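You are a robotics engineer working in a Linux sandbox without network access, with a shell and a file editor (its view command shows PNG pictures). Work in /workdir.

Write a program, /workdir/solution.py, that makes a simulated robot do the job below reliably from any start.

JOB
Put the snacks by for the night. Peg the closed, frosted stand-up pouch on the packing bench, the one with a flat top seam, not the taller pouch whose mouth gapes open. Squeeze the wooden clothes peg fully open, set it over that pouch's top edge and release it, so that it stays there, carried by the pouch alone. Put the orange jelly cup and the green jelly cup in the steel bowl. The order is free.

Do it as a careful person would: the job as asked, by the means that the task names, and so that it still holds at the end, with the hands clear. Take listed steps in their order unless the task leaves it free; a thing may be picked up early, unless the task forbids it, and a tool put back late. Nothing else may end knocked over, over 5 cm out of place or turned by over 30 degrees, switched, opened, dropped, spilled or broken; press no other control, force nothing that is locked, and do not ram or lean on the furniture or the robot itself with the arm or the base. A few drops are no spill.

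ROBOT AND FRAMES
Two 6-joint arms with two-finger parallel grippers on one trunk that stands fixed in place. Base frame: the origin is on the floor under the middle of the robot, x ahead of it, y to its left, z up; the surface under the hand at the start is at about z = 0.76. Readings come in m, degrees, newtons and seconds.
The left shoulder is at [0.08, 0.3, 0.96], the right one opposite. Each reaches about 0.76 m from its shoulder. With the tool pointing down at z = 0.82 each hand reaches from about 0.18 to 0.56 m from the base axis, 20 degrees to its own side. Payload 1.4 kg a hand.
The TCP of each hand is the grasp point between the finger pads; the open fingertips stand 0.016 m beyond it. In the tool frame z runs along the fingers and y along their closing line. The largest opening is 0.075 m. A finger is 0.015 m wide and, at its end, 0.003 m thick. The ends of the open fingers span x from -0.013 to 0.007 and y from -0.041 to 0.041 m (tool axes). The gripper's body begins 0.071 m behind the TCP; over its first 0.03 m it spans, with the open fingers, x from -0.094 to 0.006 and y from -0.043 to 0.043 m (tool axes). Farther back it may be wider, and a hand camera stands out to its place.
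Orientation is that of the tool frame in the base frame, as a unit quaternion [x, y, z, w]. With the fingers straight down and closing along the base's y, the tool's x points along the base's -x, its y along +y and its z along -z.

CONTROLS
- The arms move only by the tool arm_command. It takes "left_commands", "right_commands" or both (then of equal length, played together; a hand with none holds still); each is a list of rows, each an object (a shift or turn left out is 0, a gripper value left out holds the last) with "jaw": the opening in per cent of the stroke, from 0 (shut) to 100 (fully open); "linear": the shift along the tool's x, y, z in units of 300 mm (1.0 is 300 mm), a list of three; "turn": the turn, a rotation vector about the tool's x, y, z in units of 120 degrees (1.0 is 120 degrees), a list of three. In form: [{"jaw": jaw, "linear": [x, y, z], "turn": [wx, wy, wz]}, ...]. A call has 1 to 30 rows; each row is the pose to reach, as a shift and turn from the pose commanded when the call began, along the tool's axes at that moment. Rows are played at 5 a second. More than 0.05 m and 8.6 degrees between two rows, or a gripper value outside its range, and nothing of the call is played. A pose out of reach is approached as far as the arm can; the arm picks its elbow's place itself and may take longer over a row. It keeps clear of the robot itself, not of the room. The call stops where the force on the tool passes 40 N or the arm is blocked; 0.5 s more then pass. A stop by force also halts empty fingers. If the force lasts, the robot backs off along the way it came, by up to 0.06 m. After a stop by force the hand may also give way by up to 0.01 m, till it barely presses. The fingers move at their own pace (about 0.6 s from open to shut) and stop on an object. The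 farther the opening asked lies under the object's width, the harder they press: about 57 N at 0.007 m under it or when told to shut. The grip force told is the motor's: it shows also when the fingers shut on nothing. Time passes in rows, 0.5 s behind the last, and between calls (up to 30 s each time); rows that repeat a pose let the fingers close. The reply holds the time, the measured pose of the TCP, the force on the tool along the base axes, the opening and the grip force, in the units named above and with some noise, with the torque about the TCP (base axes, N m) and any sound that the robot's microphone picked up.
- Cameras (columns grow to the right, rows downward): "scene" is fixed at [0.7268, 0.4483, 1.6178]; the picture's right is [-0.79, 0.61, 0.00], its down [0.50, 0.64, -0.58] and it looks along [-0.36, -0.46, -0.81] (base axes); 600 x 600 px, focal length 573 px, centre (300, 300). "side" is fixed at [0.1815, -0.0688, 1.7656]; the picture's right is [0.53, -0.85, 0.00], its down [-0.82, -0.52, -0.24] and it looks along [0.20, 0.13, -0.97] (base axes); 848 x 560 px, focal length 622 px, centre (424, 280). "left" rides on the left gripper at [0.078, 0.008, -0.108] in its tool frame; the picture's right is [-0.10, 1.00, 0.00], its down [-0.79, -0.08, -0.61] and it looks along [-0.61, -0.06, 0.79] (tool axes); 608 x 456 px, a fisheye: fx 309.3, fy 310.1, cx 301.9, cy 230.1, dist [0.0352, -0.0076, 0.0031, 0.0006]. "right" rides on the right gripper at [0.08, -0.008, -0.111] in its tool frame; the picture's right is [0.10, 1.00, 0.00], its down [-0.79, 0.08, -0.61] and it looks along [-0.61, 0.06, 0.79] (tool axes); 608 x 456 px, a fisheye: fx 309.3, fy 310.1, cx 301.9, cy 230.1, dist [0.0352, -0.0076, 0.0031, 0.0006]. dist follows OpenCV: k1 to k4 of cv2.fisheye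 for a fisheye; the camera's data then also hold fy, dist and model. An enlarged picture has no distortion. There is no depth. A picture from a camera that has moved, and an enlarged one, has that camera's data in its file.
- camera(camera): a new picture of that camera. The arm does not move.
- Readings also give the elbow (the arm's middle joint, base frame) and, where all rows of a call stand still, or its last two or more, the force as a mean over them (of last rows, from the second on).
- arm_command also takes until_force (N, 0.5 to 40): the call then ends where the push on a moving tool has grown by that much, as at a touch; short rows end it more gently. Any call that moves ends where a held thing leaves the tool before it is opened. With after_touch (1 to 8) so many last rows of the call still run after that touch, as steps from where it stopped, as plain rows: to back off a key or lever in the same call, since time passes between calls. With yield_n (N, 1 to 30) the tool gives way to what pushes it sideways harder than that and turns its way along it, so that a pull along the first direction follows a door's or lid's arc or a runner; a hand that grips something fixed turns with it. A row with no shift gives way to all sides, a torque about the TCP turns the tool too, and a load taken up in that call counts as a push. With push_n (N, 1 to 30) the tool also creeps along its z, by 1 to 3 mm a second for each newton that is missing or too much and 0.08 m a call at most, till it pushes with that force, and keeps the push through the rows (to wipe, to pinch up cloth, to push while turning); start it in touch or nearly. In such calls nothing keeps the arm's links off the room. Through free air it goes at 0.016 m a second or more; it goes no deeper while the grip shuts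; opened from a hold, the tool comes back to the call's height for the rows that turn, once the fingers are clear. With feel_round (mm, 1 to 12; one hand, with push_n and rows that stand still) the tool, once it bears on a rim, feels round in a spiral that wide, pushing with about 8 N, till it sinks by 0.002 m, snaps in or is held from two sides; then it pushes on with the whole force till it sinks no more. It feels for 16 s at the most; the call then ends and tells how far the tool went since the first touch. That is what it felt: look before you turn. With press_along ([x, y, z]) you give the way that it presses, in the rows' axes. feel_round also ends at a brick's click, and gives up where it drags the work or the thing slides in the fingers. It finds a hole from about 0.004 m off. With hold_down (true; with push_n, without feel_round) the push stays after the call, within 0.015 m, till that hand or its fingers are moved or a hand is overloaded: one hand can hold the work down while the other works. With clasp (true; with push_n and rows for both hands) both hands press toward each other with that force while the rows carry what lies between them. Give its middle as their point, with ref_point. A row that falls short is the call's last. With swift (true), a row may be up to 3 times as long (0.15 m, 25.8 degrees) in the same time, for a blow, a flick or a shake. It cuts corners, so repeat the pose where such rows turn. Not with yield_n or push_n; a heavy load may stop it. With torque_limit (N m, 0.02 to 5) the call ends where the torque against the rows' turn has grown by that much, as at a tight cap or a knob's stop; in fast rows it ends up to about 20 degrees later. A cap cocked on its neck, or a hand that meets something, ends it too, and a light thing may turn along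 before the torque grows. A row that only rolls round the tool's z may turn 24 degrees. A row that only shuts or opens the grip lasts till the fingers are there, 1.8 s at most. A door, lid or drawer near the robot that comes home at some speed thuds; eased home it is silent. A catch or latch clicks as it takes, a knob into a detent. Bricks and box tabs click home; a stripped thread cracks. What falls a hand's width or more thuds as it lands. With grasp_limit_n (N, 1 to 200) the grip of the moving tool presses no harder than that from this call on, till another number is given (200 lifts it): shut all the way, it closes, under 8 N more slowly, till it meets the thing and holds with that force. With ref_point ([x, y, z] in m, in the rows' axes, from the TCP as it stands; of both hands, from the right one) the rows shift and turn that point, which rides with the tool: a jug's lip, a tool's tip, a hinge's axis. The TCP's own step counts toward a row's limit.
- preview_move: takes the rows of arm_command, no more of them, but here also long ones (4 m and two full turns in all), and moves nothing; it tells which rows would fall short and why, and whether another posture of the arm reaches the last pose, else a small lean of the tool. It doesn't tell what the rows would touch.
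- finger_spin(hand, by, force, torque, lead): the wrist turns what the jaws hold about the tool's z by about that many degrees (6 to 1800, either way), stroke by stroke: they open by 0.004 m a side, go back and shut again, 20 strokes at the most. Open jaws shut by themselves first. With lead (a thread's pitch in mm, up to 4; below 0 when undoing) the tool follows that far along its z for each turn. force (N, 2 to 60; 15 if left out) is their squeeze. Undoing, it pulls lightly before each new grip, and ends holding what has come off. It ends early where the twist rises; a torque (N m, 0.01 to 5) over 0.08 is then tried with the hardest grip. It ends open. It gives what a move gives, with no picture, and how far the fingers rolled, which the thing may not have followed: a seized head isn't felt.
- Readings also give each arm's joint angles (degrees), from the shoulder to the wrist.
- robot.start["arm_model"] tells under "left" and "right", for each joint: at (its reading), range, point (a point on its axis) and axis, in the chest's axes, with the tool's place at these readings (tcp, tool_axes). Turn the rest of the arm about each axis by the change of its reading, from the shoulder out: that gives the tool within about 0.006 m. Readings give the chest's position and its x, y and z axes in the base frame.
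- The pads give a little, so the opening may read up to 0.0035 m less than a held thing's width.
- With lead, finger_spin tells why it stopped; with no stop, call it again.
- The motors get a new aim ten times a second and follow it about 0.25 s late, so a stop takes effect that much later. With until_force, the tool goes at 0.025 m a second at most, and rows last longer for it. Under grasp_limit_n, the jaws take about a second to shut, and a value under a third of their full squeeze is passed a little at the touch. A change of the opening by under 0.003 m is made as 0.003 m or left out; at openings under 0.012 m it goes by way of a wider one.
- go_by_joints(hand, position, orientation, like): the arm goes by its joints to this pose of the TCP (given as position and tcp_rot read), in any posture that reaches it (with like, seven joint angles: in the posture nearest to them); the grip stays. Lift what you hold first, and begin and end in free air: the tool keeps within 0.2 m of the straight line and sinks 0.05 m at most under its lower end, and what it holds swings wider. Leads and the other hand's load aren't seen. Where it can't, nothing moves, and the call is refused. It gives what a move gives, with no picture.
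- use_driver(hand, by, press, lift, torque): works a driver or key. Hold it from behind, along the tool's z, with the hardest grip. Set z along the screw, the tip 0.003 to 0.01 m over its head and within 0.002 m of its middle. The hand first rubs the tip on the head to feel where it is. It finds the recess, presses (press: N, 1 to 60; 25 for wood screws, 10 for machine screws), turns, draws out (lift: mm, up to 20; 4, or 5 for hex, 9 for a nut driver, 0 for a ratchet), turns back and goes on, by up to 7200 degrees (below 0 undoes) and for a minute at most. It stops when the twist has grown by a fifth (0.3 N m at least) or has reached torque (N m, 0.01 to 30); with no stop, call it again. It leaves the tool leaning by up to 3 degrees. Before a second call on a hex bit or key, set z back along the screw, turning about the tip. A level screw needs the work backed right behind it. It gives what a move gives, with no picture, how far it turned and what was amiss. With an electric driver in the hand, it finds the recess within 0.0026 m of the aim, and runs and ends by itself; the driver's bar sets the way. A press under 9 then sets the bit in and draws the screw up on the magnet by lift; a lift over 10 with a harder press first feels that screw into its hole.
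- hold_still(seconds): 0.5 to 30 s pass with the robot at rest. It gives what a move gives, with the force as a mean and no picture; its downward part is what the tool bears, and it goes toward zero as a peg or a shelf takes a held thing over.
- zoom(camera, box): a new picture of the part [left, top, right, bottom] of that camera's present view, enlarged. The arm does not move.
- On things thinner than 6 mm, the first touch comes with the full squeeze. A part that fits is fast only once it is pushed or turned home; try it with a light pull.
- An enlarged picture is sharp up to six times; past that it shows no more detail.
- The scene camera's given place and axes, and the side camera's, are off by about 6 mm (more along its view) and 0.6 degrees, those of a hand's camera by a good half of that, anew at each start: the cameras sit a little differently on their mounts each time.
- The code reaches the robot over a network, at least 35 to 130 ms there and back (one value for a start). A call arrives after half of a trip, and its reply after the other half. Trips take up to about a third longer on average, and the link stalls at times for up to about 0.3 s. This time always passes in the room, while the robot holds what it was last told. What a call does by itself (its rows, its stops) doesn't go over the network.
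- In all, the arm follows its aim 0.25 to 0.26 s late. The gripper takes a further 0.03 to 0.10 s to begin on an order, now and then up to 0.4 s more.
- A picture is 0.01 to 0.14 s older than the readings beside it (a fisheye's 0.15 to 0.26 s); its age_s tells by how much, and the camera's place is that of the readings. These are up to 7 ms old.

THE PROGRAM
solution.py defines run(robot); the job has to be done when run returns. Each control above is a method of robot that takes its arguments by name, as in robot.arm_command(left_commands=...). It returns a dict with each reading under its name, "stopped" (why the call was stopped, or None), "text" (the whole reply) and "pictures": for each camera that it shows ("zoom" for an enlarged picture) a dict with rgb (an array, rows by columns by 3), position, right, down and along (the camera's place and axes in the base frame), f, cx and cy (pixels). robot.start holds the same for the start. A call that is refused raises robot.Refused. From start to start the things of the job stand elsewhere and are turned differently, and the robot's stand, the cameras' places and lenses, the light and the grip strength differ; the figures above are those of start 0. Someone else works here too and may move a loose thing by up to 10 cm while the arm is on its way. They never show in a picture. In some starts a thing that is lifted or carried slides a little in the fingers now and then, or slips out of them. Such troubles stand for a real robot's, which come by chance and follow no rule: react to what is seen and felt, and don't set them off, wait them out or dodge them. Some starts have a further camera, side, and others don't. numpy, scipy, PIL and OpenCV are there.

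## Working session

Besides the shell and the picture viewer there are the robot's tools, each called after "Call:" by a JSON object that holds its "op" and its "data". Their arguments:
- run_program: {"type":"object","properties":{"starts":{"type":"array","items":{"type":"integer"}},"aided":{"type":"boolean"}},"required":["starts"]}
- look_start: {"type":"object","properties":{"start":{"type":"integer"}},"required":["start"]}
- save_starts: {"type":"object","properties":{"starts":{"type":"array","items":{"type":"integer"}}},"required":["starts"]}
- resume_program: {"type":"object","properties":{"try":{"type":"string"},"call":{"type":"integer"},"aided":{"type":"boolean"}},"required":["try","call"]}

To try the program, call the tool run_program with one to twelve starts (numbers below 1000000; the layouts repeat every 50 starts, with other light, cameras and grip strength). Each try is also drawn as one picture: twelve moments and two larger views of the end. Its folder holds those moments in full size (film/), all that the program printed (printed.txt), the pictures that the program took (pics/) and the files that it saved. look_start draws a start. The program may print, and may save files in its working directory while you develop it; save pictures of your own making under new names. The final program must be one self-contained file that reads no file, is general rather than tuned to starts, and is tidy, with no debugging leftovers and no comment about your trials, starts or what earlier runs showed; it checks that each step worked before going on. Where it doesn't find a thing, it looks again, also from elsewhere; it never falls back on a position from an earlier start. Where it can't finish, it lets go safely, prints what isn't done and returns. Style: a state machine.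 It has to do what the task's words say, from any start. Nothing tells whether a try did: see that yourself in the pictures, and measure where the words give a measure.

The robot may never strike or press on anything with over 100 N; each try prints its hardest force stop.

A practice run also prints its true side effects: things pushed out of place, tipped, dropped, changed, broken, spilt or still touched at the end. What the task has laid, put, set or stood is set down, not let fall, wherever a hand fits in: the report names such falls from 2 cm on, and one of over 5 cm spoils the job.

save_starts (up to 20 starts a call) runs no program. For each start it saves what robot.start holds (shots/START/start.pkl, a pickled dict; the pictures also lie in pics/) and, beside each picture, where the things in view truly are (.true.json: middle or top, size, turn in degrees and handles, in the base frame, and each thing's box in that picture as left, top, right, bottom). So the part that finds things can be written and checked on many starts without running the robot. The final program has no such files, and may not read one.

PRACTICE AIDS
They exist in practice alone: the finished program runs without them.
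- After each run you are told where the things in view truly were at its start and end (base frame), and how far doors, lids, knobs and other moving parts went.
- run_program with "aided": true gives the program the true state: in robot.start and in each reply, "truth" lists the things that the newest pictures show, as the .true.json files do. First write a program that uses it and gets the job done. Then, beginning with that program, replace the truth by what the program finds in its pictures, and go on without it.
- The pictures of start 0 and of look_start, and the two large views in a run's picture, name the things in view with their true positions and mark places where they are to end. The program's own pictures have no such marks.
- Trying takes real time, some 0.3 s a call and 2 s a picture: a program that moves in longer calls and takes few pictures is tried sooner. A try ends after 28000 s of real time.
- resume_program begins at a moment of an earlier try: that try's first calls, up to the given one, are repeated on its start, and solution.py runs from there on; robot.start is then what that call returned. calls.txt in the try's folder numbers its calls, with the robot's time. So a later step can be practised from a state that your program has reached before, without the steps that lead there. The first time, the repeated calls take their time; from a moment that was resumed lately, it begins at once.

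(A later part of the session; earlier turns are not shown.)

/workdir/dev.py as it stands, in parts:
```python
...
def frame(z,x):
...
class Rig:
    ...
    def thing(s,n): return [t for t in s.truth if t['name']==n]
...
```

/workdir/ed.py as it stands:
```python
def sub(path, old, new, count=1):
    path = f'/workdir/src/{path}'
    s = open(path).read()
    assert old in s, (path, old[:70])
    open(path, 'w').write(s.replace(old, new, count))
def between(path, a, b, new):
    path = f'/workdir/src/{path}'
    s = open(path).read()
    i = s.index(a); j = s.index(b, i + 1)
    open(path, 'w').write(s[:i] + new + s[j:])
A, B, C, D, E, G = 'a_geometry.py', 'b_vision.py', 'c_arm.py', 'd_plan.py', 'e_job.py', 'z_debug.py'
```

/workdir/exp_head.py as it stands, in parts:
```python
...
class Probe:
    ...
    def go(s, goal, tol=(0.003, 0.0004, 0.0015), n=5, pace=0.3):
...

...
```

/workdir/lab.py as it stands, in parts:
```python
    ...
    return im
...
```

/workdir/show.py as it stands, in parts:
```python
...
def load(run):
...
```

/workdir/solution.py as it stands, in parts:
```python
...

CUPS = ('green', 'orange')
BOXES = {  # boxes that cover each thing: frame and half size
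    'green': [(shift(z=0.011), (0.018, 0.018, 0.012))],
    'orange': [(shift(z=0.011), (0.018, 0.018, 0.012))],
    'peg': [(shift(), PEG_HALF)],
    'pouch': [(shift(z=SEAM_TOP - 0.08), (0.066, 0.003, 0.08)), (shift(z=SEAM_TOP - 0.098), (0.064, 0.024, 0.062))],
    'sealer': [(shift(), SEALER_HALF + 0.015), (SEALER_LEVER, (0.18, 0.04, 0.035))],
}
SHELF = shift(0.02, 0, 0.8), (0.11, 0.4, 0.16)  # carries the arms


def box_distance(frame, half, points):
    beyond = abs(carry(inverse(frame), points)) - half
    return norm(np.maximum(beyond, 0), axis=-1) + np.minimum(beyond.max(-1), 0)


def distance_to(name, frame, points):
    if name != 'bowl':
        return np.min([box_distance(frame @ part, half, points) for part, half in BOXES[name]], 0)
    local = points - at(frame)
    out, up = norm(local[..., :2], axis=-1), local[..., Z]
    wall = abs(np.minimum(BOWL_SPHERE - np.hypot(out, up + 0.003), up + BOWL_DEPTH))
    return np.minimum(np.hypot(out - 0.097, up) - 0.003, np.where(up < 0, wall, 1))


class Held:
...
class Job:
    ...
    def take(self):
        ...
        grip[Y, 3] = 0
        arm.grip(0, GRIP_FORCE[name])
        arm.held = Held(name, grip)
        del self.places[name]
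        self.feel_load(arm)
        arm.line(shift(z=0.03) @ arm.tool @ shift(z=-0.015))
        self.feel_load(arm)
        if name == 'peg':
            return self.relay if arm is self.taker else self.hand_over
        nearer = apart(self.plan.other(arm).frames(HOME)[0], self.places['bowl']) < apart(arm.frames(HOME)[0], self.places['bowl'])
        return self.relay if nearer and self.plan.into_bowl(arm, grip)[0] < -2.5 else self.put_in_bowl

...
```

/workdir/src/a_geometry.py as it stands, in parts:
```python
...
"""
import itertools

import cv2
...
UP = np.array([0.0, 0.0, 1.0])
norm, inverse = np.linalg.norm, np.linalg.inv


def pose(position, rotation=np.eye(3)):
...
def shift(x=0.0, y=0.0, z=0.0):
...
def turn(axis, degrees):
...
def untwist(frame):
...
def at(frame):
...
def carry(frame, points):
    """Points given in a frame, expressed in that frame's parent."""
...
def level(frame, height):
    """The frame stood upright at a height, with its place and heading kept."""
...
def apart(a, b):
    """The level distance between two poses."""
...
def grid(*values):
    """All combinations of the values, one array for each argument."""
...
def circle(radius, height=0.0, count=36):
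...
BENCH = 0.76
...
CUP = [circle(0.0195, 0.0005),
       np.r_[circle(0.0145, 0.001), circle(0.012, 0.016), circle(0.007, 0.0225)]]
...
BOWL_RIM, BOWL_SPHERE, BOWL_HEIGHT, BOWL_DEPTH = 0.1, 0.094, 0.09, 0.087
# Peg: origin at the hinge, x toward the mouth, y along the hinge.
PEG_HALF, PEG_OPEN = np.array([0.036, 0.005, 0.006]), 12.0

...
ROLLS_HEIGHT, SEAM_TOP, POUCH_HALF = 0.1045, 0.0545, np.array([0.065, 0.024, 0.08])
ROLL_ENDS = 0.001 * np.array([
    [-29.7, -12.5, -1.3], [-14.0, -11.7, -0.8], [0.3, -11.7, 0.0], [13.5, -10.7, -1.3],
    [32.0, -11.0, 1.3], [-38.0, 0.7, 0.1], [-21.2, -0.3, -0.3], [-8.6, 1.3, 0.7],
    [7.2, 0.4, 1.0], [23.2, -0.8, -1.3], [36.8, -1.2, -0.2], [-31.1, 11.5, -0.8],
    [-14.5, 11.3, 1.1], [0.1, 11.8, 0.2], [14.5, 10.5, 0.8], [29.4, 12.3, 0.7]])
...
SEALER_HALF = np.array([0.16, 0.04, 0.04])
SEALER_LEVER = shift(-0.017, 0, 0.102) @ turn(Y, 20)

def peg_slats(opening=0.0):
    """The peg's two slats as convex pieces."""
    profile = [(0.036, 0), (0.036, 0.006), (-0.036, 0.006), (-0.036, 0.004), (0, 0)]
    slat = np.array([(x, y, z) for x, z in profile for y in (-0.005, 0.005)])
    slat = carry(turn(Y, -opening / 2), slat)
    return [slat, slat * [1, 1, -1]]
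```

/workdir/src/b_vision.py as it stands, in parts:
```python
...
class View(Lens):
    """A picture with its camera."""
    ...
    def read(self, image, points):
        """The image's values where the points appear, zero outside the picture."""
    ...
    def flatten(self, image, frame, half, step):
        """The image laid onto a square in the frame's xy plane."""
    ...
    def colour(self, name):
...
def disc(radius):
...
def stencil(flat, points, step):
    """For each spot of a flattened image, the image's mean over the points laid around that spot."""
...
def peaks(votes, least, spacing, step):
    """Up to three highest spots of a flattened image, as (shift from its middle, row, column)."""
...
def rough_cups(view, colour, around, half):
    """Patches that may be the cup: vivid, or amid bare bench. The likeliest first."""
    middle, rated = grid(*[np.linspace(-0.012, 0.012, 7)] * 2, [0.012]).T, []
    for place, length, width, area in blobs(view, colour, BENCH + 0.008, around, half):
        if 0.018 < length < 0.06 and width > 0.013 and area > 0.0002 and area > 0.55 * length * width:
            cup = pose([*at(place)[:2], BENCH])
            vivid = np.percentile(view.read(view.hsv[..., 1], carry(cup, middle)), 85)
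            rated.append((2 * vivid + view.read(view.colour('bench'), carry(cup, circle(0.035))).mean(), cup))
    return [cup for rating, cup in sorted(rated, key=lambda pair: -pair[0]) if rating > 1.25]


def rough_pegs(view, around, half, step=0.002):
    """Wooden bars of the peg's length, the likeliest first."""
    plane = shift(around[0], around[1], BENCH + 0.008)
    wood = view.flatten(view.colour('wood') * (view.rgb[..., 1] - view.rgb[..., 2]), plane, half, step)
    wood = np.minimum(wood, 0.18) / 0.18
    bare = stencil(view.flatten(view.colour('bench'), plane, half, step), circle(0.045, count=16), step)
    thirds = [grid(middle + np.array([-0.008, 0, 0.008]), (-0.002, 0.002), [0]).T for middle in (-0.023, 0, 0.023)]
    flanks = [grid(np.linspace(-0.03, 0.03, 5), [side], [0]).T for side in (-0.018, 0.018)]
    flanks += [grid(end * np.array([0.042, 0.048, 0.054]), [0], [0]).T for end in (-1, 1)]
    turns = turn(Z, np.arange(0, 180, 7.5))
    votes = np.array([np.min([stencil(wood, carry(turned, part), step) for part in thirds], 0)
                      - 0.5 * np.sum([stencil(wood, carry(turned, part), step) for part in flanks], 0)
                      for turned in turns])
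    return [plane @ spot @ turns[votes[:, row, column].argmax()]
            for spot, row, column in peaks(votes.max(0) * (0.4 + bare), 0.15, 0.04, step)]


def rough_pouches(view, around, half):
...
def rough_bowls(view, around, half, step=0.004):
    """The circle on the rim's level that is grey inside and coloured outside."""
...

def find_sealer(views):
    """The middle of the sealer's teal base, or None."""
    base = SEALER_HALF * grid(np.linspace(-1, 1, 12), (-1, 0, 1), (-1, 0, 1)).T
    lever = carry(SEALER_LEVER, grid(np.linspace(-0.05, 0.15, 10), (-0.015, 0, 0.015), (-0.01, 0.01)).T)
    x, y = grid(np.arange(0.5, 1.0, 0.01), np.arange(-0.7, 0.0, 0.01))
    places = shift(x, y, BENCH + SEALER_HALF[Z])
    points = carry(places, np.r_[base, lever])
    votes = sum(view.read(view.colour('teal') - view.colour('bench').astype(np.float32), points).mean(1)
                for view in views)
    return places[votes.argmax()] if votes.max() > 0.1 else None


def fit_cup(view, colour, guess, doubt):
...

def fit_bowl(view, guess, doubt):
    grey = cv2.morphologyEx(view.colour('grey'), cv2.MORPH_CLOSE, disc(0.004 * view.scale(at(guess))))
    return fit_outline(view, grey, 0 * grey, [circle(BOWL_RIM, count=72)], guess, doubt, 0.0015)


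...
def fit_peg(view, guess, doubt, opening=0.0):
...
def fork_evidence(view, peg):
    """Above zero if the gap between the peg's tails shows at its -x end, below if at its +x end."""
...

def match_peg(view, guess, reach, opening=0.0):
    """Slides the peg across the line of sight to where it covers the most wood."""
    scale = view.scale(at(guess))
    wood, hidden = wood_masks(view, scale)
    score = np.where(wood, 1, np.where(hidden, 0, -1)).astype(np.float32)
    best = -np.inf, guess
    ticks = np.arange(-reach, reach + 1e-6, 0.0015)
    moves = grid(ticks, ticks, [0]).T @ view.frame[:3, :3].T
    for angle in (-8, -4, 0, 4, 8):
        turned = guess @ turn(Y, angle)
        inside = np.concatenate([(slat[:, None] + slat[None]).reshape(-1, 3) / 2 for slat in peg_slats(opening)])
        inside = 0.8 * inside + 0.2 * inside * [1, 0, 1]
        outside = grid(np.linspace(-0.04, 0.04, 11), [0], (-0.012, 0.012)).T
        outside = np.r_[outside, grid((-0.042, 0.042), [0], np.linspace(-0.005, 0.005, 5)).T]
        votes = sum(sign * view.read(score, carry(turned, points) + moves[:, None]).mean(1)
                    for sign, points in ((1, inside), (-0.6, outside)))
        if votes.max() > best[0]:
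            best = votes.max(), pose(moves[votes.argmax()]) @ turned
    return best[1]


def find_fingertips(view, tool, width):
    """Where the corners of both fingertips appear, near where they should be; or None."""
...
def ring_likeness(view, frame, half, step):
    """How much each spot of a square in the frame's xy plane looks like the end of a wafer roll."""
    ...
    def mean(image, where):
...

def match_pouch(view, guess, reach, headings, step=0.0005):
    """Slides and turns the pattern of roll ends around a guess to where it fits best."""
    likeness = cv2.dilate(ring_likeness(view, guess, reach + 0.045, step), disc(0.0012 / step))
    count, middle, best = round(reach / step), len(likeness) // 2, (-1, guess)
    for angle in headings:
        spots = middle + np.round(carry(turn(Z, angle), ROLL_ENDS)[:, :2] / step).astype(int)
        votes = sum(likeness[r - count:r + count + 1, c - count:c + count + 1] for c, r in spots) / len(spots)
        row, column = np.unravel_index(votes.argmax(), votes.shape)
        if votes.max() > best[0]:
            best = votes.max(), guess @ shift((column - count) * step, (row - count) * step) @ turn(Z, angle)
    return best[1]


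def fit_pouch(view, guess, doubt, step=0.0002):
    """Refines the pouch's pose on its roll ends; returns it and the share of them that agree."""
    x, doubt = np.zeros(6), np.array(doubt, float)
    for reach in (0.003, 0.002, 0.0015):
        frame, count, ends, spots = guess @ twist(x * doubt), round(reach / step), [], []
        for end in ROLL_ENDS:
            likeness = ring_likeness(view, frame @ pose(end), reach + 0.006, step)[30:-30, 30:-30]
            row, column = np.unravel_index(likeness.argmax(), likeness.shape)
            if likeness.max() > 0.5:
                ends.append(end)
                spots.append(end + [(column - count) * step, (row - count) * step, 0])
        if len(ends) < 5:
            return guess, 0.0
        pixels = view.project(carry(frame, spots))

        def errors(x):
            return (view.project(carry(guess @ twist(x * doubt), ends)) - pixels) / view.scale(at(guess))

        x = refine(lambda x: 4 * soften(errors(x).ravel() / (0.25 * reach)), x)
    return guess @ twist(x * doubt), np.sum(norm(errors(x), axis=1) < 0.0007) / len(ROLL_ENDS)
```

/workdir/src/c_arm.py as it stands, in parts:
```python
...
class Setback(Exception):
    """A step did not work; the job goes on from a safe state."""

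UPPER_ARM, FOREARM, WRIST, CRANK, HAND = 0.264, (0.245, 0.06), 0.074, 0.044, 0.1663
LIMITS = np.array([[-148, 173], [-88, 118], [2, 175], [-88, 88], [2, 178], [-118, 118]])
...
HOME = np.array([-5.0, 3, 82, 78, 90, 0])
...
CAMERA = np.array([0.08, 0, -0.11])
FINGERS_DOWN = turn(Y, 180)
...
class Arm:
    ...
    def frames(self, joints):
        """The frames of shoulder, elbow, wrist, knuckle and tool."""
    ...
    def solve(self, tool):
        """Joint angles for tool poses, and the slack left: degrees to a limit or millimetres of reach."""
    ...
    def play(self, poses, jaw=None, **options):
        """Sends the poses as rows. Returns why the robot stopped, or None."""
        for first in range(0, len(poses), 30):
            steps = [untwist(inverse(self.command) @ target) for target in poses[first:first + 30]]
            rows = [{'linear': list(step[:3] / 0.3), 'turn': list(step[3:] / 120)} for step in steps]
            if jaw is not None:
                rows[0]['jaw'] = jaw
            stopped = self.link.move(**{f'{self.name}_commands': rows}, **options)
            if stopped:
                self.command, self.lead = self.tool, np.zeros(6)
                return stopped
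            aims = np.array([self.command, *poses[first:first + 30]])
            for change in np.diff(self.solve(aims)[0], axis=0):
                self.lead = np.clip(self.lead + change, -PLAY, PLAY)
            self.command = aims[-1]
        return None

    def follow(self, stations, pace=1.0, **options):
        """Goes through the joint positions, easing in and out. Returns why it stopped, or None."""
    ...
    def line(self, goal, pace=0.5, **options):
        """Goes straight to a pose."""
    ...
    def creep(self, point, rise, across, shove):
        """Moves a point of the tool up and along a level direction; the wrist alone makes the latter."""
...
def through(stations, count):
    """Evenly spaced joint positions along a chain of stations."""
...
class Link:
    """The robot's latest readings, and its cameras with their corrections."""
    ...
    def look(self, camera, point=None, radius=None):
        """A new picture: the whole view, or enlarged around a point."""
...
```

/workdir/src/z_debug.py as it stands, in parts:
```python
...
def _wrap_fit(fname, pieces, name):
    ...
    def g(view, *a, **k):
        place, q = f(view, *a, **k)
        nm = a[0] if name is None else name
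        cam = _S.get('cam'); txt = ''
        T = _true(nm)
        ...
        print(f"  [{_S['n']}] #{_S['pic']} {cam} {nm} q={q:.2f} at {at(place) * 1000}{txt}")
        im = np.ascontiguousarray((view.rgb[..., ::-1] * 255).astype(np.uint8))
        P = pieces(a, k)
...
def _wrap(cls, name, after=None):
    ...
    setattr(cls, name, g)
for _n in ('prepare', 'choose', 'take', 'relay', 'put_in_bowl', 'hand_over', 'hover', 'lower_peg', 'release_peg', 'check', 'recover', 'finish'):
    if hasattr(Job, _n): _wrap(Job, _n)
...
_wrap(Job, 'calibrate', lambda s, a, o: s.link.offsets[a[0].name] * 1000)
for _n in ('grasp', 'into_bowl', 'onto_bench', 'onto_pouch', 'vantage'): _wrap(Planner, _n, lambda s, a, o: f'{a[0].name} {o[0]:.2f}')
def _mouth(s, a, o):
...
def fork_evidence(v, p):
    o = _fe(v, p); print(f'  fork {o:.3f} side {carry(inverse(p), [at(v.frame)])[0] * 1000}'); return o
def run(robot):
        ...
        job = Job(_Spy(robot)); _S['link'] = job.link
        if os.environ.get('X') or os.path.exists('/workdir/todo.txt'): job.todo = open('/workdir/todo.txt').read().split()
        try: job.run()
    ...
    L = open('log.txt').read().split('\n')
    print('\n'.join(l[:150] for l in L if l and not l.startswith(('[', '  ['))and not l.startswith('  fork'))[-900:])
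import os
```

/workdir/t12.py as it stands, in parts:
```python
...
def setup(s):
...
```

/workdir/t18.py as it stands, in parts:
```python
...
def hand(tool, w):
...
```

```bash
cd /workdir && cp -r src src_old1 && python3 - <<'EOF'
from ed import *
# ---------------- geometry
sub(A, '''def peg_slats(''', '''CUPS = ('green', 'orange')
MOUTH = shift(PEG_HALF[X])

# The ways in which each thing can rest, seen from a level frame on the bench under it.
RESTS = {
    'peg': [shift(z=PEG_HALF[Z]), shift(z=PEG_HALF[Y]) @ turn(X, 90)],
    'bowl': [shift(z=BOWL_HEIGHT)],
    'pouch': [shift(z=ROLLS_HEIGHT)],
    **dict.fromkeys(CUPS, [shift(), shift(-0.004, 0, 0.0177) @ turn(Y, 115), shift(z=0.0225) @ turn(Y, 180)]),
}


def footprint(name, place):
    """The level frame on the bench under a thing, and the way it rests there."""
    rest = max(RESTS[name], key=lambda rest: rest[Z, :3] @ place[Z, :3])
    return level(place @ inverse(rest), BENCH), rest


def settle(name, place):
    """The nearest pose in which a thing rests on the bench."""
    foot, rest = footprint(name, place)
    return foot @ rest


def peg_slats(''')
# ---------------- vision
sub(B, "plane = shift(around[0], around[1], BENCH + 0.008)\n    wood", "plane = shift(around[0], around[1], BENCH + PEG_HALF[Z])\n    wood")
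sub(B, 'def find_sealer', '''def cup_in_bowl(view, colour, bowl, step=0.002):
    """Where a patch of the cup's colour lies on the steel of the bowl's bottom, or None."""
    plane = bowl @ shift(z=0.01 - BOWL_DEPTH)
    jelly, steel = (view.flatten(view.colour(name), plane, 0.1, step) for name in (colour, 'grey'))
    votes = stencil(jelly, np.r_[circle(0.004, count=4), circle(0.008, count=8)], step)
    votes *= stencil(steel, circle(0.028, count=16), step)
    return next((plane @ spot @ shift(z=-0.01) for spot, row, column in peaks(votes, 0.25, 0.02, step)
                 if norm(at(spot)) < 0.065), None)


def find_sealer''')
between(B, 'def match_pouch', 'def fit_pouch', '''def match_pouch(view, guess, reach, headings, step=0.0005):
    """Slides and turns the pattern of roll ends around a guess to where it fits best."""
    border = round(0.045 / step)
    likeness = cv2.dilate(ring_likeness(view, guess, reach + 0.045, step), disc(0.0012 / step))
    turns = turn(Z, np.array(headings))
    votes = np.array([stencil(likeness, carry(turned, ROLL_ENDS), step)[border:-border, border:-border]
                      for turned in turns])
    spot, row, column = next(peaks(votes.max(0), -np.inf, reach, step))
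    return guess @ spot @ turns[votes[:, row, column].argmax()]


''')
# ---------------- arm
sub(C, '''UPPER_ARM, FOREARM''', '''class BadGrip(Setback):
    """What the hand holds has to be set down and taken anew."""


UPPER_ARM, FOREARM''')
EOF
cat > src/d_plan.py <<'EOF'
# ------------------------------------------------------------------ planning

BOXES = {  # boxes that cover each thing: frame and half size
    'peg': [(shift(), PEG_HALF)],
    'pouch': [(shift(z=SEAM_TOP - 0.08), (0.066, 0.003, 0.08)), (shift(z=SEAM_TOP - 0.098), (0.064, 0.024, 0.062))],
    'sealer': [(shift(), SEALER_HALF + 0.015), (SEALER_LEVER, (0.18, 0.04, 0.035))],
    **dict.fromkeys(CUPS, [(shift(z=0.011), (0.018, 0.018, 0.012))]),
}
SHELF = shift(0.02, 0, 0.8), (0.11, 0.4, 0.16)  # carries the arms
OPENING = {'peg': 0.028, **dict.fromkeys(CUPS, 0.052)}
OPENING_IN_BOWL = 0.044
BITE = 0.003  # how far the peg's mouth goes over the seam: only the very edge is stiff enough to carry it


def tail_grip(slant):
    """The peg's pose in a hand that pinches its tails, slanting toward the camera's side."""
    return shift(0.003, 0, 0.015) @ turn(Y, slant - 90) @ turn(X, -90) @ shift(0.013)


def box_distance(frame, half, points):
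    beyond = abs(carry(inverse(frame), points)) - half
    return norm(np.maximum(beyond, 0), axis=-1) + np.minimum(beyond.max(-1), 0)


def ball_distance(points, middles, radii):
    squares = (points ** 2).sum(-1)[..., None] - 2 * points @ middles.T + (middles ** 2).sum(-1)
    return (np.sqrt(np.maximum(squares, 0)) - radii).min(-1)


def distance_to(name, frame, points):
    if name != 'bowl':
        return np.min([box_distance(frame @ part, half, points) for part, half in BOXES[name]], 0)
    local = points - at(frame)
    out, up = norm(local[..., :2], axis=-1), local[..., Z]
    wall = abs(np.minimum(BOWL_SPHERE - np.hypot(out, up + 0.003), up + BOWL_DEPTH))
    return np.minimum(np.hypot(out - 0.097, up) - 0.003, np.where(up < 0, wall, 1))


class Held:
    """A thing in a hand, with its pose in the tool frame."""

    def __init__(self, name, grip, squeezed=False):
        self.name, self.grip, self.squeezed = name, grip, squeezed
        if name == 'peg':
            middles, radius = grid(np.linspace(-0.03, 0.03, 5), [0], [0]).T, 0.006
        else:
            middles, radius = np.r_[circle(0.015, 0.003, 8), [[0, 0, 0.017]]], 0.005
        self.balls = np.c_[carry(grip, middles), np.full(len(middles), radius)]


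class Planner:
    """Knows where the things stand, and picks poses and routes that keep clear of them.

    A merit is zero at best, and -inf where nothing is fit.
    """

    def __init__(self, arms):
        self.arms = arms
        self.places = {}
        self.map_frame, self.bare = shift(0.5, 0, BENCH), np.zeros((201, 201), np.uint8)

    def other(self, arm):
        return next(other for other in self.arms.values() if other is not arm)

    def map_bench(self, view):
        self.bare |= view.flatten(view.colour('bench'), self.map_frame, 0.5, 0.005) > 0.5

    def bare_around(self, points):
        """How far the bench is bare around points on it."""
        reach = cv2.distanceTransform(cv2.morphologyEx(self.bare, cv2.MORPH_CLOSE, disc(3)), cv2.DIST_L2, 5)
        cells = (points - at(self.map_frame))[..., 1::-1] / 0.005 + 100
        return 0.005 * map_coordinates(reach, np.moveaxis(cells, -1, 0), order=1)

    def in_bowl(self, name):
        return name in CUPS and {name, 'bowl'} <= set(self.places) and apart(self.places[name], self.places['bowl']) < 0.066

    def room(self, points, skip=()):
        """The distance from points to the nearest thing."""
        gaps = [distance_to(name, frame, points) for name, frame in self.places.items() if name not in skip]
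        return np.min([np.ones(points.shape[:-1]), *gaps], 0)

    def clearance(self, arm, joints, width, skip=()):
        """The arm's least gap to anything; skipping the bench spares only fingertips and load."""
        middles, radii = arm.balls(joints, width, None if 'load' in skip else arm.held)
        gaps = np.minimum(self.room(middles, skip),
                          middles[..., Z] - BENCH + 0.025 * ('bench' in skip) * (radii < 0.009))
        gaps[..., :-9] = np.minimum(gaps[..., :-9], box_distance(*SHELF, middles[..., :-9, :]))
        if 'arm' not in skip:
            other = self.other(arm)
            gaps = np.minimum(gaps, ball_distance(middles, *other.balls(other.joints, other.width, other.held)) - 0.015)
        return (gaps - radii).min(-1)

    def rate(self, arm, ways, width, skip=(), need=0.006, want=0.03):
        """The merits of ways (candidate, step, pose), by the arm's slack and clearance."""
        joints, slack = arm.solve(ways)
        slack, gap = slack.min(1), self.clearance(arm, joints, width, skip).min(1, initial=1)
        merit = 2 * np.minimum(gap / want - 1, 0) + 1.5 * np.minimum(slack / 18 - 1, 0)
        return np.where((gap > need) & (slack > 3), merit, -np.inf)

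    def best(self, arm, ways, cost, options, *conditions):
        """The best merit among ways that have a cost, and the option that belongs to it."""
        fit = np.flatnonzero(arm.solve(ways)[1].min(1, initial=99) > 3)
        fit, found = fit[np.argsort(cost[fit])], (-np.inf, None)
        for some in np.array_split(fit, len(fit) // 100 + 1):
            if not len(some) or -cost[some[0]] < found[0]:
                break
            merit = self.rate(arm, ways[some], *conditions) - cost[some]
            if merit.max() > found[0]:
                found = merit.max(), options[some[merit.argmax()]]
        return found

    def route(self, arm, goal):
        """The shortest of a few chains of joint positions to the goal that keeps clear."""
        start = arm.joints
        need = min(0.035, *self.clearance(arm, np.array([start, goal]), arm.width)) - 0.004
        lifts = np.array([(0, -a, -b, 0, 0, 0) for a, b in ((0, 0), (8, 0), (8, 8), (20, 0), (15, 15), (32, 10))])
        chains = [[start, start + a, *middle, goal + b, goal] for middle in ([], [HOME]) for a in lifts for b in lifts]
        chains.sort(key=lambda chain: norm(np.diff(chain, axis=0) * [1, 1, 1, 0.5, 0.5, 0.3], axis=1).sum())
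        widest, best = 0.002, None
        for chain in chains:
            path = through(chain, 15)
            gap = self.clearance(arm, path, arm.width).min()
            if gap > min(need, widest) and arm.solve(arm.frames(path)[-1])[1].min() > 0:
                widest, best = gap, chain[1:]
                if gap > need:
                    break
        if best is None:
            raise Setback(f'no clear way for the {arm.name} arm')
        return best

    def vantage(self, arm, point, cost, distances=(0.26, 0.32), skip=()):
        """A pose well clear of everything from which the hand's camera sees a point."""
        yaw, tilt, roll, aim, away = grid(range(-135, 136, 15), range(0, 61, 10), range(-90, 91, 30), (8, 20), distances)
        sights = pose(point) @ turn(Z, yaw) @ FINGERS_DOWN @ turn(Y, -tilt) @ turn(Z, roll)
        tools = sights @ shift(z=-away) @ turn(Y, aim) @ pose(-CAMERA)
        rays = carry(sights, grid([0], [0], -np.linspace(0.02, 0.25, 12)).T)
        cost = (cost(-sights[:, :3, Z]) + 3 * (self.room(rays, skip).min(1) < 0.025)
                + norm(arm.solve(tools)[0] - arm.joints, axis=1) / 200)
        return self.best(arm, tools[:, None], cost, tools, arm.width, (), 0.035, 0.07)

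    def grasp(self, arm, name, place, passing=False):
        """The tool's pose on a cup, or on the mouth half of the peg; for passing it on, leaning off its tails."""
        foot, rest = footprint(name, place)
        if name == 'peg':
            yaw, tilt, roll = grid((0, 180), range(-35, 36, 5), (-14, -7, 0, 7, 14))
            cost = abs(tilt) / 40 + yaw / 600 + abs(roll) / 10 + 9 * passing * np.where(yaw, tilt < 20, tilt > 5)
            foot, height = foot @ shift(0.02), 0.0015
        else:
            lying = abs(rest[Z, Z]) < 0.9
            yaw, tilt, roll = grid(range(0, 360, 180 if lying else 10), range(-20, 41, 10), [0])
            cost, height = abs(tilt - 20) / 60, 0.005
        axes = turn(Z, yaw) @ FINGERS_DOWN @ turn(X, roll) @ turn(Y, -tilt)
        corners = [(x, y, z) for x, z in ((0.006, 0), (-0.005, 0), (-0.024, -0.02)) for y in (-0.008, 0.008)]
        tips = shift(z=height - carry(axes, corners)[..., Z].min(1)) @ axes @ shift(z=-0.016)
        pads = carry(tips, [(-0.001, 0, 0.011)])[:, 0] * [1, 1, 0]
        tools = foot @ pose(-pads) @ tips
        ways = tools[:, None] @ shift(z=-np.array([0, 0.025, 0.05]))
        return self.best(arm, ways, cost + abs(arm.solve(tools)[0][:, 5]) / 300, tools, OPENING[name], (name, 'bench', 'arm'))

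    def into_bowl(self, arm, grip):
        """The tool's pose for letting go of a cup low inside the bowl, and the way out from there."""
        bowl = self.places['bowl']
        outward = at(bowl) - at(arm.frames(HOME)[0])
        facing = pose(at(bowl)) @ turn(Z, np.degrees(np.arctan2(outward[Y], outward[X])))
        out, aside, yaw, tilt, roll, spare = np.random.default_rng(0).uniform(
            (-0.075, -0.04, -30, 10, -115, 0), (0.015, 0.04, 30, 70, 115, 1), (30000, 6)).T
        cups = turn(Z, yaw) @ FINGERS_DOWN @ turn(Y, -tilt) @ turn(Z, roll) @ grip
        cups = shift(out, aside) @ pose(-carry(cups, [(0, 0, 0.008)])[:, 0]) @ cups
        points = carry(cups, np.concatenate([piece[::3] for piece in CUP]))
        wall = -0.003 - np.sqrt(np.maximum(BOWL_SPHERE ** 2 - (points[..., :2] ** 2).sum(-1), 0))
        height = (np.maximum(wall, -BOWL_DEPTH) - points[..., Z]).max(1) + 0.005 + 0.03 * spare ** 4
        cups = facing @ shift(z=height) @ cups
        ways = shift(z=np.array([0, 0.02, 0.05, 0.09])) @ (cups @ inverse(grip))[:, None] @ shift(z=-np.array([0, 0, 0.01, 0.025]))
        others = [self.places[name] for name in CUPS if self.in_bowl(name)]
        crowding = np.maximum(0.046 - apart(cups, others[0]), 0) / 0.007 if others else 0.5 - np.minimum(abs(aside) / 0.04, 0.5)
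        cost = (height + BOWL_DEPTH) / 0.015 + 2 * spare ** 4 + (1 - cups[:, Z, Z]) + crowding
        return self.best(arm, ways, cost, ways, OPENING_IN_BOWL, ('bench', 'load', 'arm', *CUPS), 0.0, 0.015)

    def onto_bench(self, arm, usefulness):
        """The tool's pose for setting its load on bare bench, where it is of the most use."""
        name, grip = arm.held.name, arm.held.grip
        x, y, yaw, tilt = np.random.default_rng(0).uniform((0.28, -0.3, -150, -35), (0.52, 0.3, 150, 40), (30000, 4)).T
        loads = turn(Z, yaw) @ FINGERS_DOWN @ turn(Y, -tilt) @ grip
        loads = pose(-at(loads)) @ loads
        shape = np.concatenate(peg_slats() if name == 'peg' else [piece[::3] for piece in CUP])
        height = -carry(loads, shape)[..., Z].min(1)
        loads = shift(x, y, BENCH + height) @ loads
        free = np.minimum(self.bare_around(at(loads)), self.room(at(loads)) - 0.01)
        cost = np.hypot(x - 0.38, y) / 0.3 + height / 0.004 - np.minimum(free, 0.08) / 0.03
        some = np.flatnonzero(free > 0.04)
        some = some[np.argsort(cost[some])[:1500]]
        ways = shift(z=np.array([0, 0.05])) @ (loads[some] @ inverse(grip))[:, None]
        merit = self.rate(arm, ways, OPENING[name], ('bench',)) - cost[some]
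        rated = [(merit[k] + max(usefulness(loads[some[k]]), -20), ways[k, 0]) for k in np.argsort(-merit)[:240:4]]
        return max(rated, key=first, default=(-np.inf, None))

    def onto_pouch(self, arm, grip):
        """The pose of the peg's mouth on the top edge, in the pouch's frame, with the rolls in the camera's view."""
        flip, along, tip, lean = grid((0, 180), (0.005, 0.015, 0.025, 0.035, 0.045), (-8, -4, 0, 4, 8), (-4, 0, 4))
        seats = turn(Z, flip) @ shift(-along, 0, SEAM_TOP) @ turn(Z, 90) @ turn(Y, 90 + tip) @ turn(Z, lean)
        tools = self.places['pouch'] @ seats @ inverse(grip @ MOUTH)
        ways = np.stack([shift(z=-BITE) @ tools, shift(z=0.02) @ tools, shift(z=0.03) @ tools @ shift(z=-0.02)], 1)
        ends = carry(inverse(shift(z=0.01) @ tools) @ self.places['pouch'], ROLL_ENDS) - CAMERA
        unseen = np.mean(ends[..., X] > 0.02 * ends[..., Z], -1)
        cost = along / 0.08 + abs(tip) / 10 + abs(lean) / 6 + 4 * unseen
        return self.best(arm, ways, cost, seats, 0.045, ('peg', 'arm', 'load'), 0.006, 0.02)

    def meeting(self, giver, taker, grip):
        """The poses of the giving tool and of the peg for passing it to the taker's grip on its tails."""
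        random = np.random.default_rng(0)
        pegs = pose(random.uniform((0.3, -0.2, 0.84), (0.48, 0.15, 1.02), (60000, 3)),
                    Rotation.random(60000, random_state=random).as_matrix())
        sides = turn(X, 180 * random.integers(2, size=len(pegs)))
        gives = (pegs @ sides @ inverse(giver.held.grip))[:, None] @ shift(z=-np.array([0, 0.05]))
        takes = (pegs @ inverse(grip))[:, None] @ shift(z=-np.array([0, 0.06]))
        sight = at(pegs) - at(takes[:, 0] @ pose(CAMERA))
        fit = (giver.solve(gives)[1].min(1) > 8) & (taker.solve(takes)[1].min(1) > 8) & (sight[:, Z] < -0.04)
        pegs, gives, takes, sight = pegs[fit], gives[fit], takes[fit], sight[fit]
        behind = at(pegs) + sight * ((BENCH - at(pegs)[:, Z]) / sight[:, Z])[:, None]
        backdrop = np.minimum(self.bare_around(behind), self.room(np.linspace(at(pegs), behind, 6, axis=1)).min(1))
        merit = (sum(self.rate(arm, ways, 0.03, ('arm',), 0.025, 0.05) for arm, ways in ((giver, gives), (taker, takes)))
                 + np.minimum(backdrop, 0.1) / 0.05 - (at(pegs)[:, Z] - BENCH) / 0.2
                 + np.minimum(self.bare_around(at(pegs)), 0.08) / 0.06)
        for k in np.argsort(-merit)[:np.isfinite(merit).sum()]:
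            balls = [arm.balls(arm.solve(ways[k, 0])[0], 0.02) for arm, ways in ((giver, gives), (taker, takes))]
            (middles, radii), (others, sizes) = [(m[r > 0.02], r[r > 0.02]) for m, r in balls]
            if (ball_distance(middles, others, sizes) - radii).min() > 0.018:
                return gives[k, 0], pegs[k]
        raise BadGrip('the hands cannot meet')


EOF
python3 - <<'EOF'
from ed import *
sub(A, "norm, inverse = np.linalg.norm, np.linalg.inv", "norm, inverse, first = np.linalg.norm, np.linalg.inv, operator.itemgetter(0)")
sub(A, "import itertools\n", "import collections\nimport itertools\nimport operator\n")
sub(C, '''        for first in range(0, len(poses), 30):
            steps = [untwist(inverse(self.command) @ target) for target in poses[first:first + 30]]''', '''        for begin in range(0, len(poses), 30):
            steps = [untwist(inverse(self.command) @ target) for target in poses[begin:begin + 30]]''')
sub(C, "*poses[first:first + 30]]", "*poses[begin:begin + 30]]")
sub(B, "sorted(rated, key=lambda pair: -pair[0])", "sorted(rated, key=first, reverse=True)")
EOF
cat > src/e_job.py <<'EOF'
# ------------------------------------------------------------------ the job

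TASKS = {'green': 'the green jelly cup in the bowl', 'orange': 'the orange jelly cup in the bowl',
         'peg': 'the peg on the closed pouch'}  # the peg comes last, so that nothing brushes it off
MOST_SETBACKS = 8  # for one task
GRIP_FORCE = {'peg': 200, **dict.fromkeys(CUPS, 18)}
GRIP_WIDTH = {'peg': (0.003, 0.0145), **dict.fromkeys(CUPS, (0.012, 0.042))}
SQUEEZE = 28  # newtons on the tails that keep the peg fully open
WIDTH_OPEN, WIDTH_EMPTY = 0.009, 0.0105  # the tails' width: under this fully open, over that shut on nothing
SEAM_MIDDLE = 0.001  # across the pouch, from the middle of its rolls
LOOKOUTS = ((0.4, 0.0), (0.4, 0.25), (0.4, -0.25), (0.58, 0.15), (0.58, -0.15))


def need(found, trouble):
    """The option that a planner has found, if it is fit."""
    merit, option = found
    if not np.isfinite(merit):
        raise Setback(trouble)
    return option


class Job:
    """A state machine: each state is a method that returns the next state."""

    def __init__(self, robot):
        self.robot, self.link = robot, Link(robot)
        self.arms = self.link.arms
        self.plan = Planner(self.arms)
        self.places = self.plan.places
        self.todo, self.given_up = list(TASKS), []
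        self.setbacks, self.trouble = collections.Counter(), None
        self.task = self.todo[0]
        self.arm = None  # the arm at work
        self.taker = self.slant = None  # the arm that will set the peg, and how it will hold it
        self.pouch = None  # the pouch's pose as that arm's camera sees it
        self.edge = 0.0  # the height of its top edge as felt, over the height as seen
        self.drift = 0.06  # how far the fixed cameras may still be off

    def run(self):
        state = self.prepare
        while state is not None:
            try:
                state = state()
            except (Setback, self.robot.Refused) as trouble:
                print(f'{state.__name__}: {trouble}')
                self.trouble = trouble
                self.setbacks[self.task] += 1
                state = self.recover if self.setbacks[self.task] < MOST_SETBACKS + 3 else None
        undone = [TASKS[name] for name in self.given_up + self.todo]
        print('Not done: ' + '; '.join(undone) if undone else 'All done.')

    # ---------------------------------------------------------- states

    def prepare(self):
        """Corrects the cameras, notes the sealer and takes the arms out of the view."""
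        views = {name: View(picture, self.link.gains[name]) for name, picture in self.robot.start['pictures'].items()}
        sealer = find_sealer(views.values())
        if sealer is not None:
            self.places['sealer'] = sealer
        for arm in self.arms.values():
            self.calibrate(arm)
            arm.follow([HOME])
        bowls = [self.locate('bowl', name, views[name]) for name in self.link.fixed]
        if len(bowls) == 2 and all(bowl is not None for bowl in bowls):
            self.link.offsets[self.link.fixed[1]][:2] = (at(bowls[0]) - at(bowls[1]))[:2]
        self.plan.map_bench(views[self.link.fixed[0]])
        return self.choose

    def choose(self):
        """Looks over the bench and picks what to do next."""
        if not self.todo:
            return None
        self.task = self.todo[0]
        self.survey()
        for name in ('pouch', 'bowl', self.task):
            if name not in self.places and name not in self.loads():
                self.search(name)
        if self.plan.in_bowl(self.task):
            self.todo.remove(self.task)
            return self.choose
        return self.deliver if self.loads() else self.inspect

    def inspect(self):
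        """Looks at the thing from a safe distance; at the peg from its side, to tell tails from mouth."""
        name, place = self.task, self.places[self.task]
        across = footprint(name, place)[0][:3, Y]

        def cost(toward_camera):
            return 8 * abs(abs(toward_camera @ across) - 0.72) if name == 'peg' else 1 - toward_camera[:, Z]

        if name == 'peg':
            self.choose_taker()
        options = []
        for arm in self.arms.values():
            merit, tool = self.plan.vantage(arm, at(place), cost, skip=(name,))
            options.append((merit + 2 * (arm is self.choose_grasp()[0]), (arm, tool)))
        self.arm, tool = need(max(options, key=first), f'no place to look at the {name} from')
        self.travel(self.arm, tool)
        self.survey()
        place = self.locate(name, self.arm.name, self.link.look(self.arm.name), at(self.places[name]), 0.12)
        if place is None:
            del self.places[name]
            raise Setback(f'the {name} is not where it was')
        self.anchor(name, place)
        if name == 'peg':
            self.note(name, orient_peg(self.link.look(self.arm.name, at(place), 0.05), place))
        return self.take

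    def take(self):
        """Goes down onto the thing under the eye of the hand's camera, grips it and lifts it."""
        name = self.task
        arm, tool = self.choose_grasp()
        if tool is None:
            raise Setback(f'no hand can get at the {name}')
        self.arm, grip = arm, inverse(tool) @ self.places[name]
        self.go_home(self.plan.other(arm))
        arm.grip(OPENING[name])
        self.travel(arm, tool @ shift(z=-0.05))
        for back in (0.02, 0.0, 0.0, 0.0):
            seen = self.track(arm, name)
            goal = pose(at(seen @ inverse(grip)), (self.places[name] @ inverse(grip))[:3, :3])
            if back:
                arm.place(goal @ shift(z=-back))
            elif norm(at(goal) - at(arm.tool)) < 0.0025:
                break
            else:
                arm.line(goal, 0.3)
        grip = inverse(arm.tool) @ seen
        grip[Y, 3] = 0
        arm.grip(0, GRIP_FORCE[name])
        arm.held = Held(name, grip)
        del self.places[name]
        self.feel_load(arm)
        arm.line(shift(z=0.03) @ arm.tool @ shift(z=-0.015))
        self.feel_load(arm)
        return self.deliver

    def deliver(self):
        """Decides where the thing in the hand goes."""
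        arm = self.arm
        if arm.held.squeezed:
            return self.hover
        if self.task == 'peg':
            return self.relay if arm is self.taker else self.hand_over
        if arm is self.bowl_arm() or self.plan.into_bowl(arm, arm.held.grip)[0] > -2.5:
            return self.put_in_bowl
        return self.relay

    def relay(self):
        """Sets the thing down where the other hand gets at it."""
        self.set_down(self.arm)
        self.go_home(self.arm)
        return self.choose

    def put_in_bowl(self):
        """Lowers the cup into the bowl and lets go; the next look tells whether it is there."""
        arm = self.arm
        way = need(self.plan.into_bowl(arm, arm.held.grip), 'the bowl is out of reach')
        self.travel(arm, way[-1])
        self.feel_load(arm)
        bowl, quality = fit_bowl(self.link.look(arm.name), self.places['bowl'], (0.012, 0.012, 0.008, 3, 3, 1))
        if quality < 0.4 or apart(bowl, self.places['bowl']) > 0.03:
            raise Setback('the bowl is not where it was')
        self.anchor('bowl', bowl)
        way = need(self.plan.into_bowl(arm, arm.held.grip), 'the bowl is out of reach')
        self.travel(arm, way[-1])
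        for tool in way[-2:0:-1]:
            arm.place(tool, 0.004)
            self.feel_load(arm)
        arm.line(way[0], 0.3)
        self.release(arm, OPENING_IN_BOWL)
        for tool in way[1:]:
            arm.line(tool)
        self.go_home(arm)
        return self.choose

    def hand_over(self):
        """The other hand pinches the peg's tails, which opens it, and takes it over."""
        giver, taker, grip = self.arm, self.taker, tail_grip(self.slant)
        tool, peg = self.plan.meeting(giver, taker, grip)
        self.travel(giver, tool)
        peg = giver.tool @ inverse(tool) @ peg
        taker.grip(0.026)
        self.travel(taker, peg @ inverse(grip) @ shift(z=-0.06))
        for back, reach in ((0.035, 0.027), (0.012, 0.006), (0, 0.003), (0, 0), (0, 0), (0, 0)):
            self.feel_load(giver)
            view = self.link.look(taker.name, at(peg), 0.06)
            if reach:
                peg, quality = fit_peg(view, match_peg(view, peg, reach), (0.004, 0.008, 0.004, 2, 4, 3))
            else:
                peg, quality = fit_peg(view, peg, (0.002, 0.001, 0.002, 0.5, 1, 1))
            if quality < 0.45:
                raise Setback('the peg is not to be seen in the hand')
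            goal = peg @ inverse(grip)
            if not back and norm(at(goal) - at(taker.tool)) < 0.0017:
                break
            taker.place(goal @ shift(z=-back), 0.0015, 0.3)
        else:
            raise Setback('the hands do not come together')
        grip = inverse(taker.tool) @ peg
        if taker.grip(0) < GRIP_WIDTH['peg'][0]:
            raise Setback('the fingers have missed the tails')
        self.arm, taker.held = taker, Held('peg', grip, squeezed=True)
        self.release(giver, 0.03)
        taker.grip(0, SQUEEZE)
        giver.line(giver.tool @ shift(z=-0.05))
        self.see_load(taker)
        self.go_home(giver)
        return self.choose

    def hover(self):
        """Brings the open peg upright over the pouch's top edge."""
        arm = self.arm
        merit, seat = self.plan.onto_pouch(arm, arm.held.grip)
        if not np.isfinite(merit):
            raise BadGrip('the top of the pouch is out of reach')
        tool = self.places['pouch'] @ seat @ inverse(arm.held.grip @ MOUTH)
        self.travel(arm, shift(z=0.03) @ tool @ shift(z=-0.02))
        self.pouch = self.places['pouch']
        for height, reach in ((0.022, 0.03), (0.014, 0.01), (0.014, 0.008)):
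            self.see_load(arm)
            mouth = self.see_mouth(arm, reach)
            goal = self.pouch @ shift(0, SEAM_MIDDLE + 0.005, height) @ seat
            arm.place(goal @ inverse(self.pouch @ mouth) @ arm.tool, 0.002, 0.3)
        return self.feel_edge

    def feel_edge(self):
        """Lets one jaw land on the top edge, which tells its height better than the camera does."""
        self.edge = 0.002
        for aside in (0.005, -0.005):
            height, landed = self.lower(aside, -0.005)
            if landed and height < 0.0045:
                self.edge = height
                return self.straddle
        raise Setback("the pouch's top edge is not to be felt")

    def straddle(self):
        """Lowers the peg's mouth over the seam; where a jaw lands on the edge, tries beside it."""
        for aside in 0.0015 * np.array([0, 1, -1, 2, -2]):
            height, landed = self.lower(aside, self.edge - BITE)
            if not landed:
                return self.let_go
        raise Setback('the peg does not go over the seam')

    def let_go(self):
        """Eases the squeeze until the peg's spring bears on the seam, then opens the fingers."""
        arm = self.arm
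        arm.grip(0, 14)
        if arm.grip(0, 6) > WIDTH_EMPTY:
            arm.grip(0)
            arm.grip(0, SQUEEZE)
            raise Setback("the seam is not between the peg's jaws")
        self.places['peg'] = arm.tool @ arm.held.grip
        self.release(arm, 0.02)
        arm.grip(0.045)
        self.back_off(arm, (0.03, 0), (0.02, 0.03))
        return self.check_peg

    def check_peg(self):
        """Waits a little and looks whether the pouch carries the peg."""
        arm, peg = self.arm, self.places['peg']
        self.robot.hold_still(seconds=4)
        view = self.link.look(arm.name, at(peg), 0.07)
        seen, quality = fit_peg(view, match_peg(view, peg, 0.009, PEG_ON_SEAM), (0.002, 0.002, 0.002, 2, 3, 3), PEG_ON_SEAM)
        self.back_off(arm, (0.02, 0.04), (0, 0.04), (0.03, 0))
        self.go_home(arm)
        if quality < 0.6:
            del self.places['peg']
            raise Setback('the peg has not stayed on the pouch')
        self.todo.remove('peg')
        return self.choose

    def recover(self):
        """Frees the arms after a setback; keeps a well held thing for another go."""
        count = self.setbacks[self.task]
        for arm in sorted(self.arms.values(), key=lambda arm: arm.held is not None):
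            if arm.held is not None and not self.bears(arm):
                arm.held = None
            if arm.held is None and arm.width < 0.02:
                arm.grip(0.044)
            if self.plan.clearance(arm, arm.joints, arm.width) < 0.015:
                passing = arm.held is None and self.loads()
                self.back_off(arm, *([(0.06, 0)] if passing else []), (0.01, 0.04), (0, 0.03), (0.04, 0))
            if arm.held is not None and (isinstance(self.trouble, BadGrip) or count % 3 == 0 or count >= MOST_SETBACKS):
                self.set_down(arm)
            self.go_home(arm)
        if count >= MOST_SETBACKS:
            self.todo.remove(self.task)
            self.given_up.append(self.task)
        return self.choose

    # ---------------------------------------------------------- choosing

    def bowl_arm(self):
        return min(self.arms.values(), key=lambda arm: apart(arm.frames(HOME)[0], self.places['bowl']))

    def choose_taker(self):
        """Picks the arm that will set the peg, and the peg's slant in its hand."""
        options = [(self.plan.onto_pouch(arm, tail_grip(slant))[0] - abs(slant - 38) / 80, (arm, slant))
                   for arm in self.arms.values() for slant in range(30, 76, 5)]
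        self.taker, self.slant = need(max(options, key=first), 'the top of the pouch is out of reach')

    def direct_grasp(self, place):
        """The arm that can take the thing straight on to its goal, with its grasp's merit and pose."""
        arm = self.plan.other(self.taker) if self.task == 'peg' else self.bowl_arm()
        return arm, *self.plan.grasp(arm, self.task, place, passing=True)

    def choose_grasp(self):
        """The arm and the tool's pose for taking the thing, by way of a relay if that is much easier."""
        arm, merit, tool = self.direct_grasp(self.places[self.task])
        options = [(merit + 2, (arm, tool))]
        for arm in self.arms.values():
            merit, tool = self.plan.grasp(arm, self.task, self.places[self.task])
            options.append((merit, (arm, tool)))
        return max(options, key=first)[1]

    # ---------------------------------------------------------- finding things

    def calibrate(self, arm):
        """Corrects the place of the hand's camera by where it shows the fingertips."""
        for _ in range(4):
            view = self.link.look(arm.name, at(arm.tool @ shift(0.006, 0, 0.016)), 0.058)
            tips = find_fingertips(view, arm.tool, arm.width)
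            if tips is not None:
                true, rays = tips[0], tips[1] - at(view.frame)
                rays /= norm(rays, axis=1, keepdims=True)
                across = np.eye(3) - rays[:, :, None] * rays[:, None, :]
                camera = np.linalg.solve(across.sum(0), np.einsum('kij,kj->i', across, true))
                if norm(across[0] @ (true[0] - camera)) < 0.0008 and norm(camera - at(view.frame)) < 0.016:
                    self.link.offsets[arm.name] += (camera - at(view.frame)) @ arm.tool[:3, :3]
                    return
            arm.line(shift(-0.01, 0, 0.035) @ arm.tool)

    def locate(self, name, camera, view, around=(0.5, 0.0), half=0.42):
        """A thing's pose as one camera sees it, or None."""
        tilt, height = (3, 0.012) if camera in self.arms else (0.6, 0.002)
        doubt = (0.01, 0.01, height, tilt, tilt, 5)
        if name in CUPS:
            inside = cup_in_bowl(view, name, self.places['bowl']) if 'bowl' in self.places else None
            if inside is not None:
                return inside
            fits = (fit_any_cup(self.link.look(camera, at(guess), 0.05), name, guess, doubt)
                    for guess in rough_cups(view, name, around, half)[:3])
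        elif name == 'peg':
            fits = (fit_peg(self.link.look(camera, at(guess), 0.06), guess, doubt)
                    for guess in rough_pegs(view, around, half))
        elif name == 'bowl':
            fits = (fit_bowl(view, guess, doubt) for guess in rough_bowls(view, around, half))
        else:
            guesses = sorted(rough_pouches(view, around, half), key=lambda guess: norm(at(guess)[:2] - around[:2]))
            closes = ((self.link.look(camera, at(guess), 0.1), guess) for guess in guesses[:3])
            fits = (fit_pouch(close, match_pouch(close, guess, 0.045, range(0, 360, 3)), doubt)
                    for close, guess in closes)
        return next((place for place, quality in fits if quality > 0.6), None)

    def note(self, name, place):
        self.places[name] = settle(name, place)

    def survey(self):
        """Looks anew, with the fixed cameras, for all that stands on the bench; what is hidden keeps its place."""
        wanted = [name for name in ('bowl', 'pouch', *TASKS) if name not in self.loads()]
        for camera in self.link.fixed:
            if wanted:
                view = self.link.look(camera)
                self.plan.map_bench(view)
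            for name in list(wanted):
                place = self.locate(name, camera, view)
                if place is not None:
                    self.note(name, place)
                    wanted.remove(name)

    def search(self, name):
        """Looks for a thing with a hand's camera from several places, and with the fixed cameras again."""
        points = [np.r_[spot, BENCH] for spot in LOOKOUTS]
        if name in CUPS:
            points.insert(0, at(self.places['bowl']) - BOWL_DEPTH * UP)
        for point in points:
            options = [(*self.plan.vantage(arm, point, lambda toward: 3 - 3 * toward[:, Z], (0.36, 0.42), ('bowl',)), arm)
                       for arm in self.arms.values() if arm.held is None]
            merit, tool, arm = max(options, key=first)
            if np.isfinite(merit):
                self.travel(arm, tool)
                self.survey()
                place = self.locate(name, arm.name, self.link.look(arm.name), point, 0.2)
                if place is not None:
                    self.note(name, place)
                self.go_home(arm)
            if name in self.places:
                return
        raise Setback(f'the {name} is not to be found')

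    def anchor(self, name, place):
        """Takes a hand camera's word for where a thing is; a small difference applies to all known places."""
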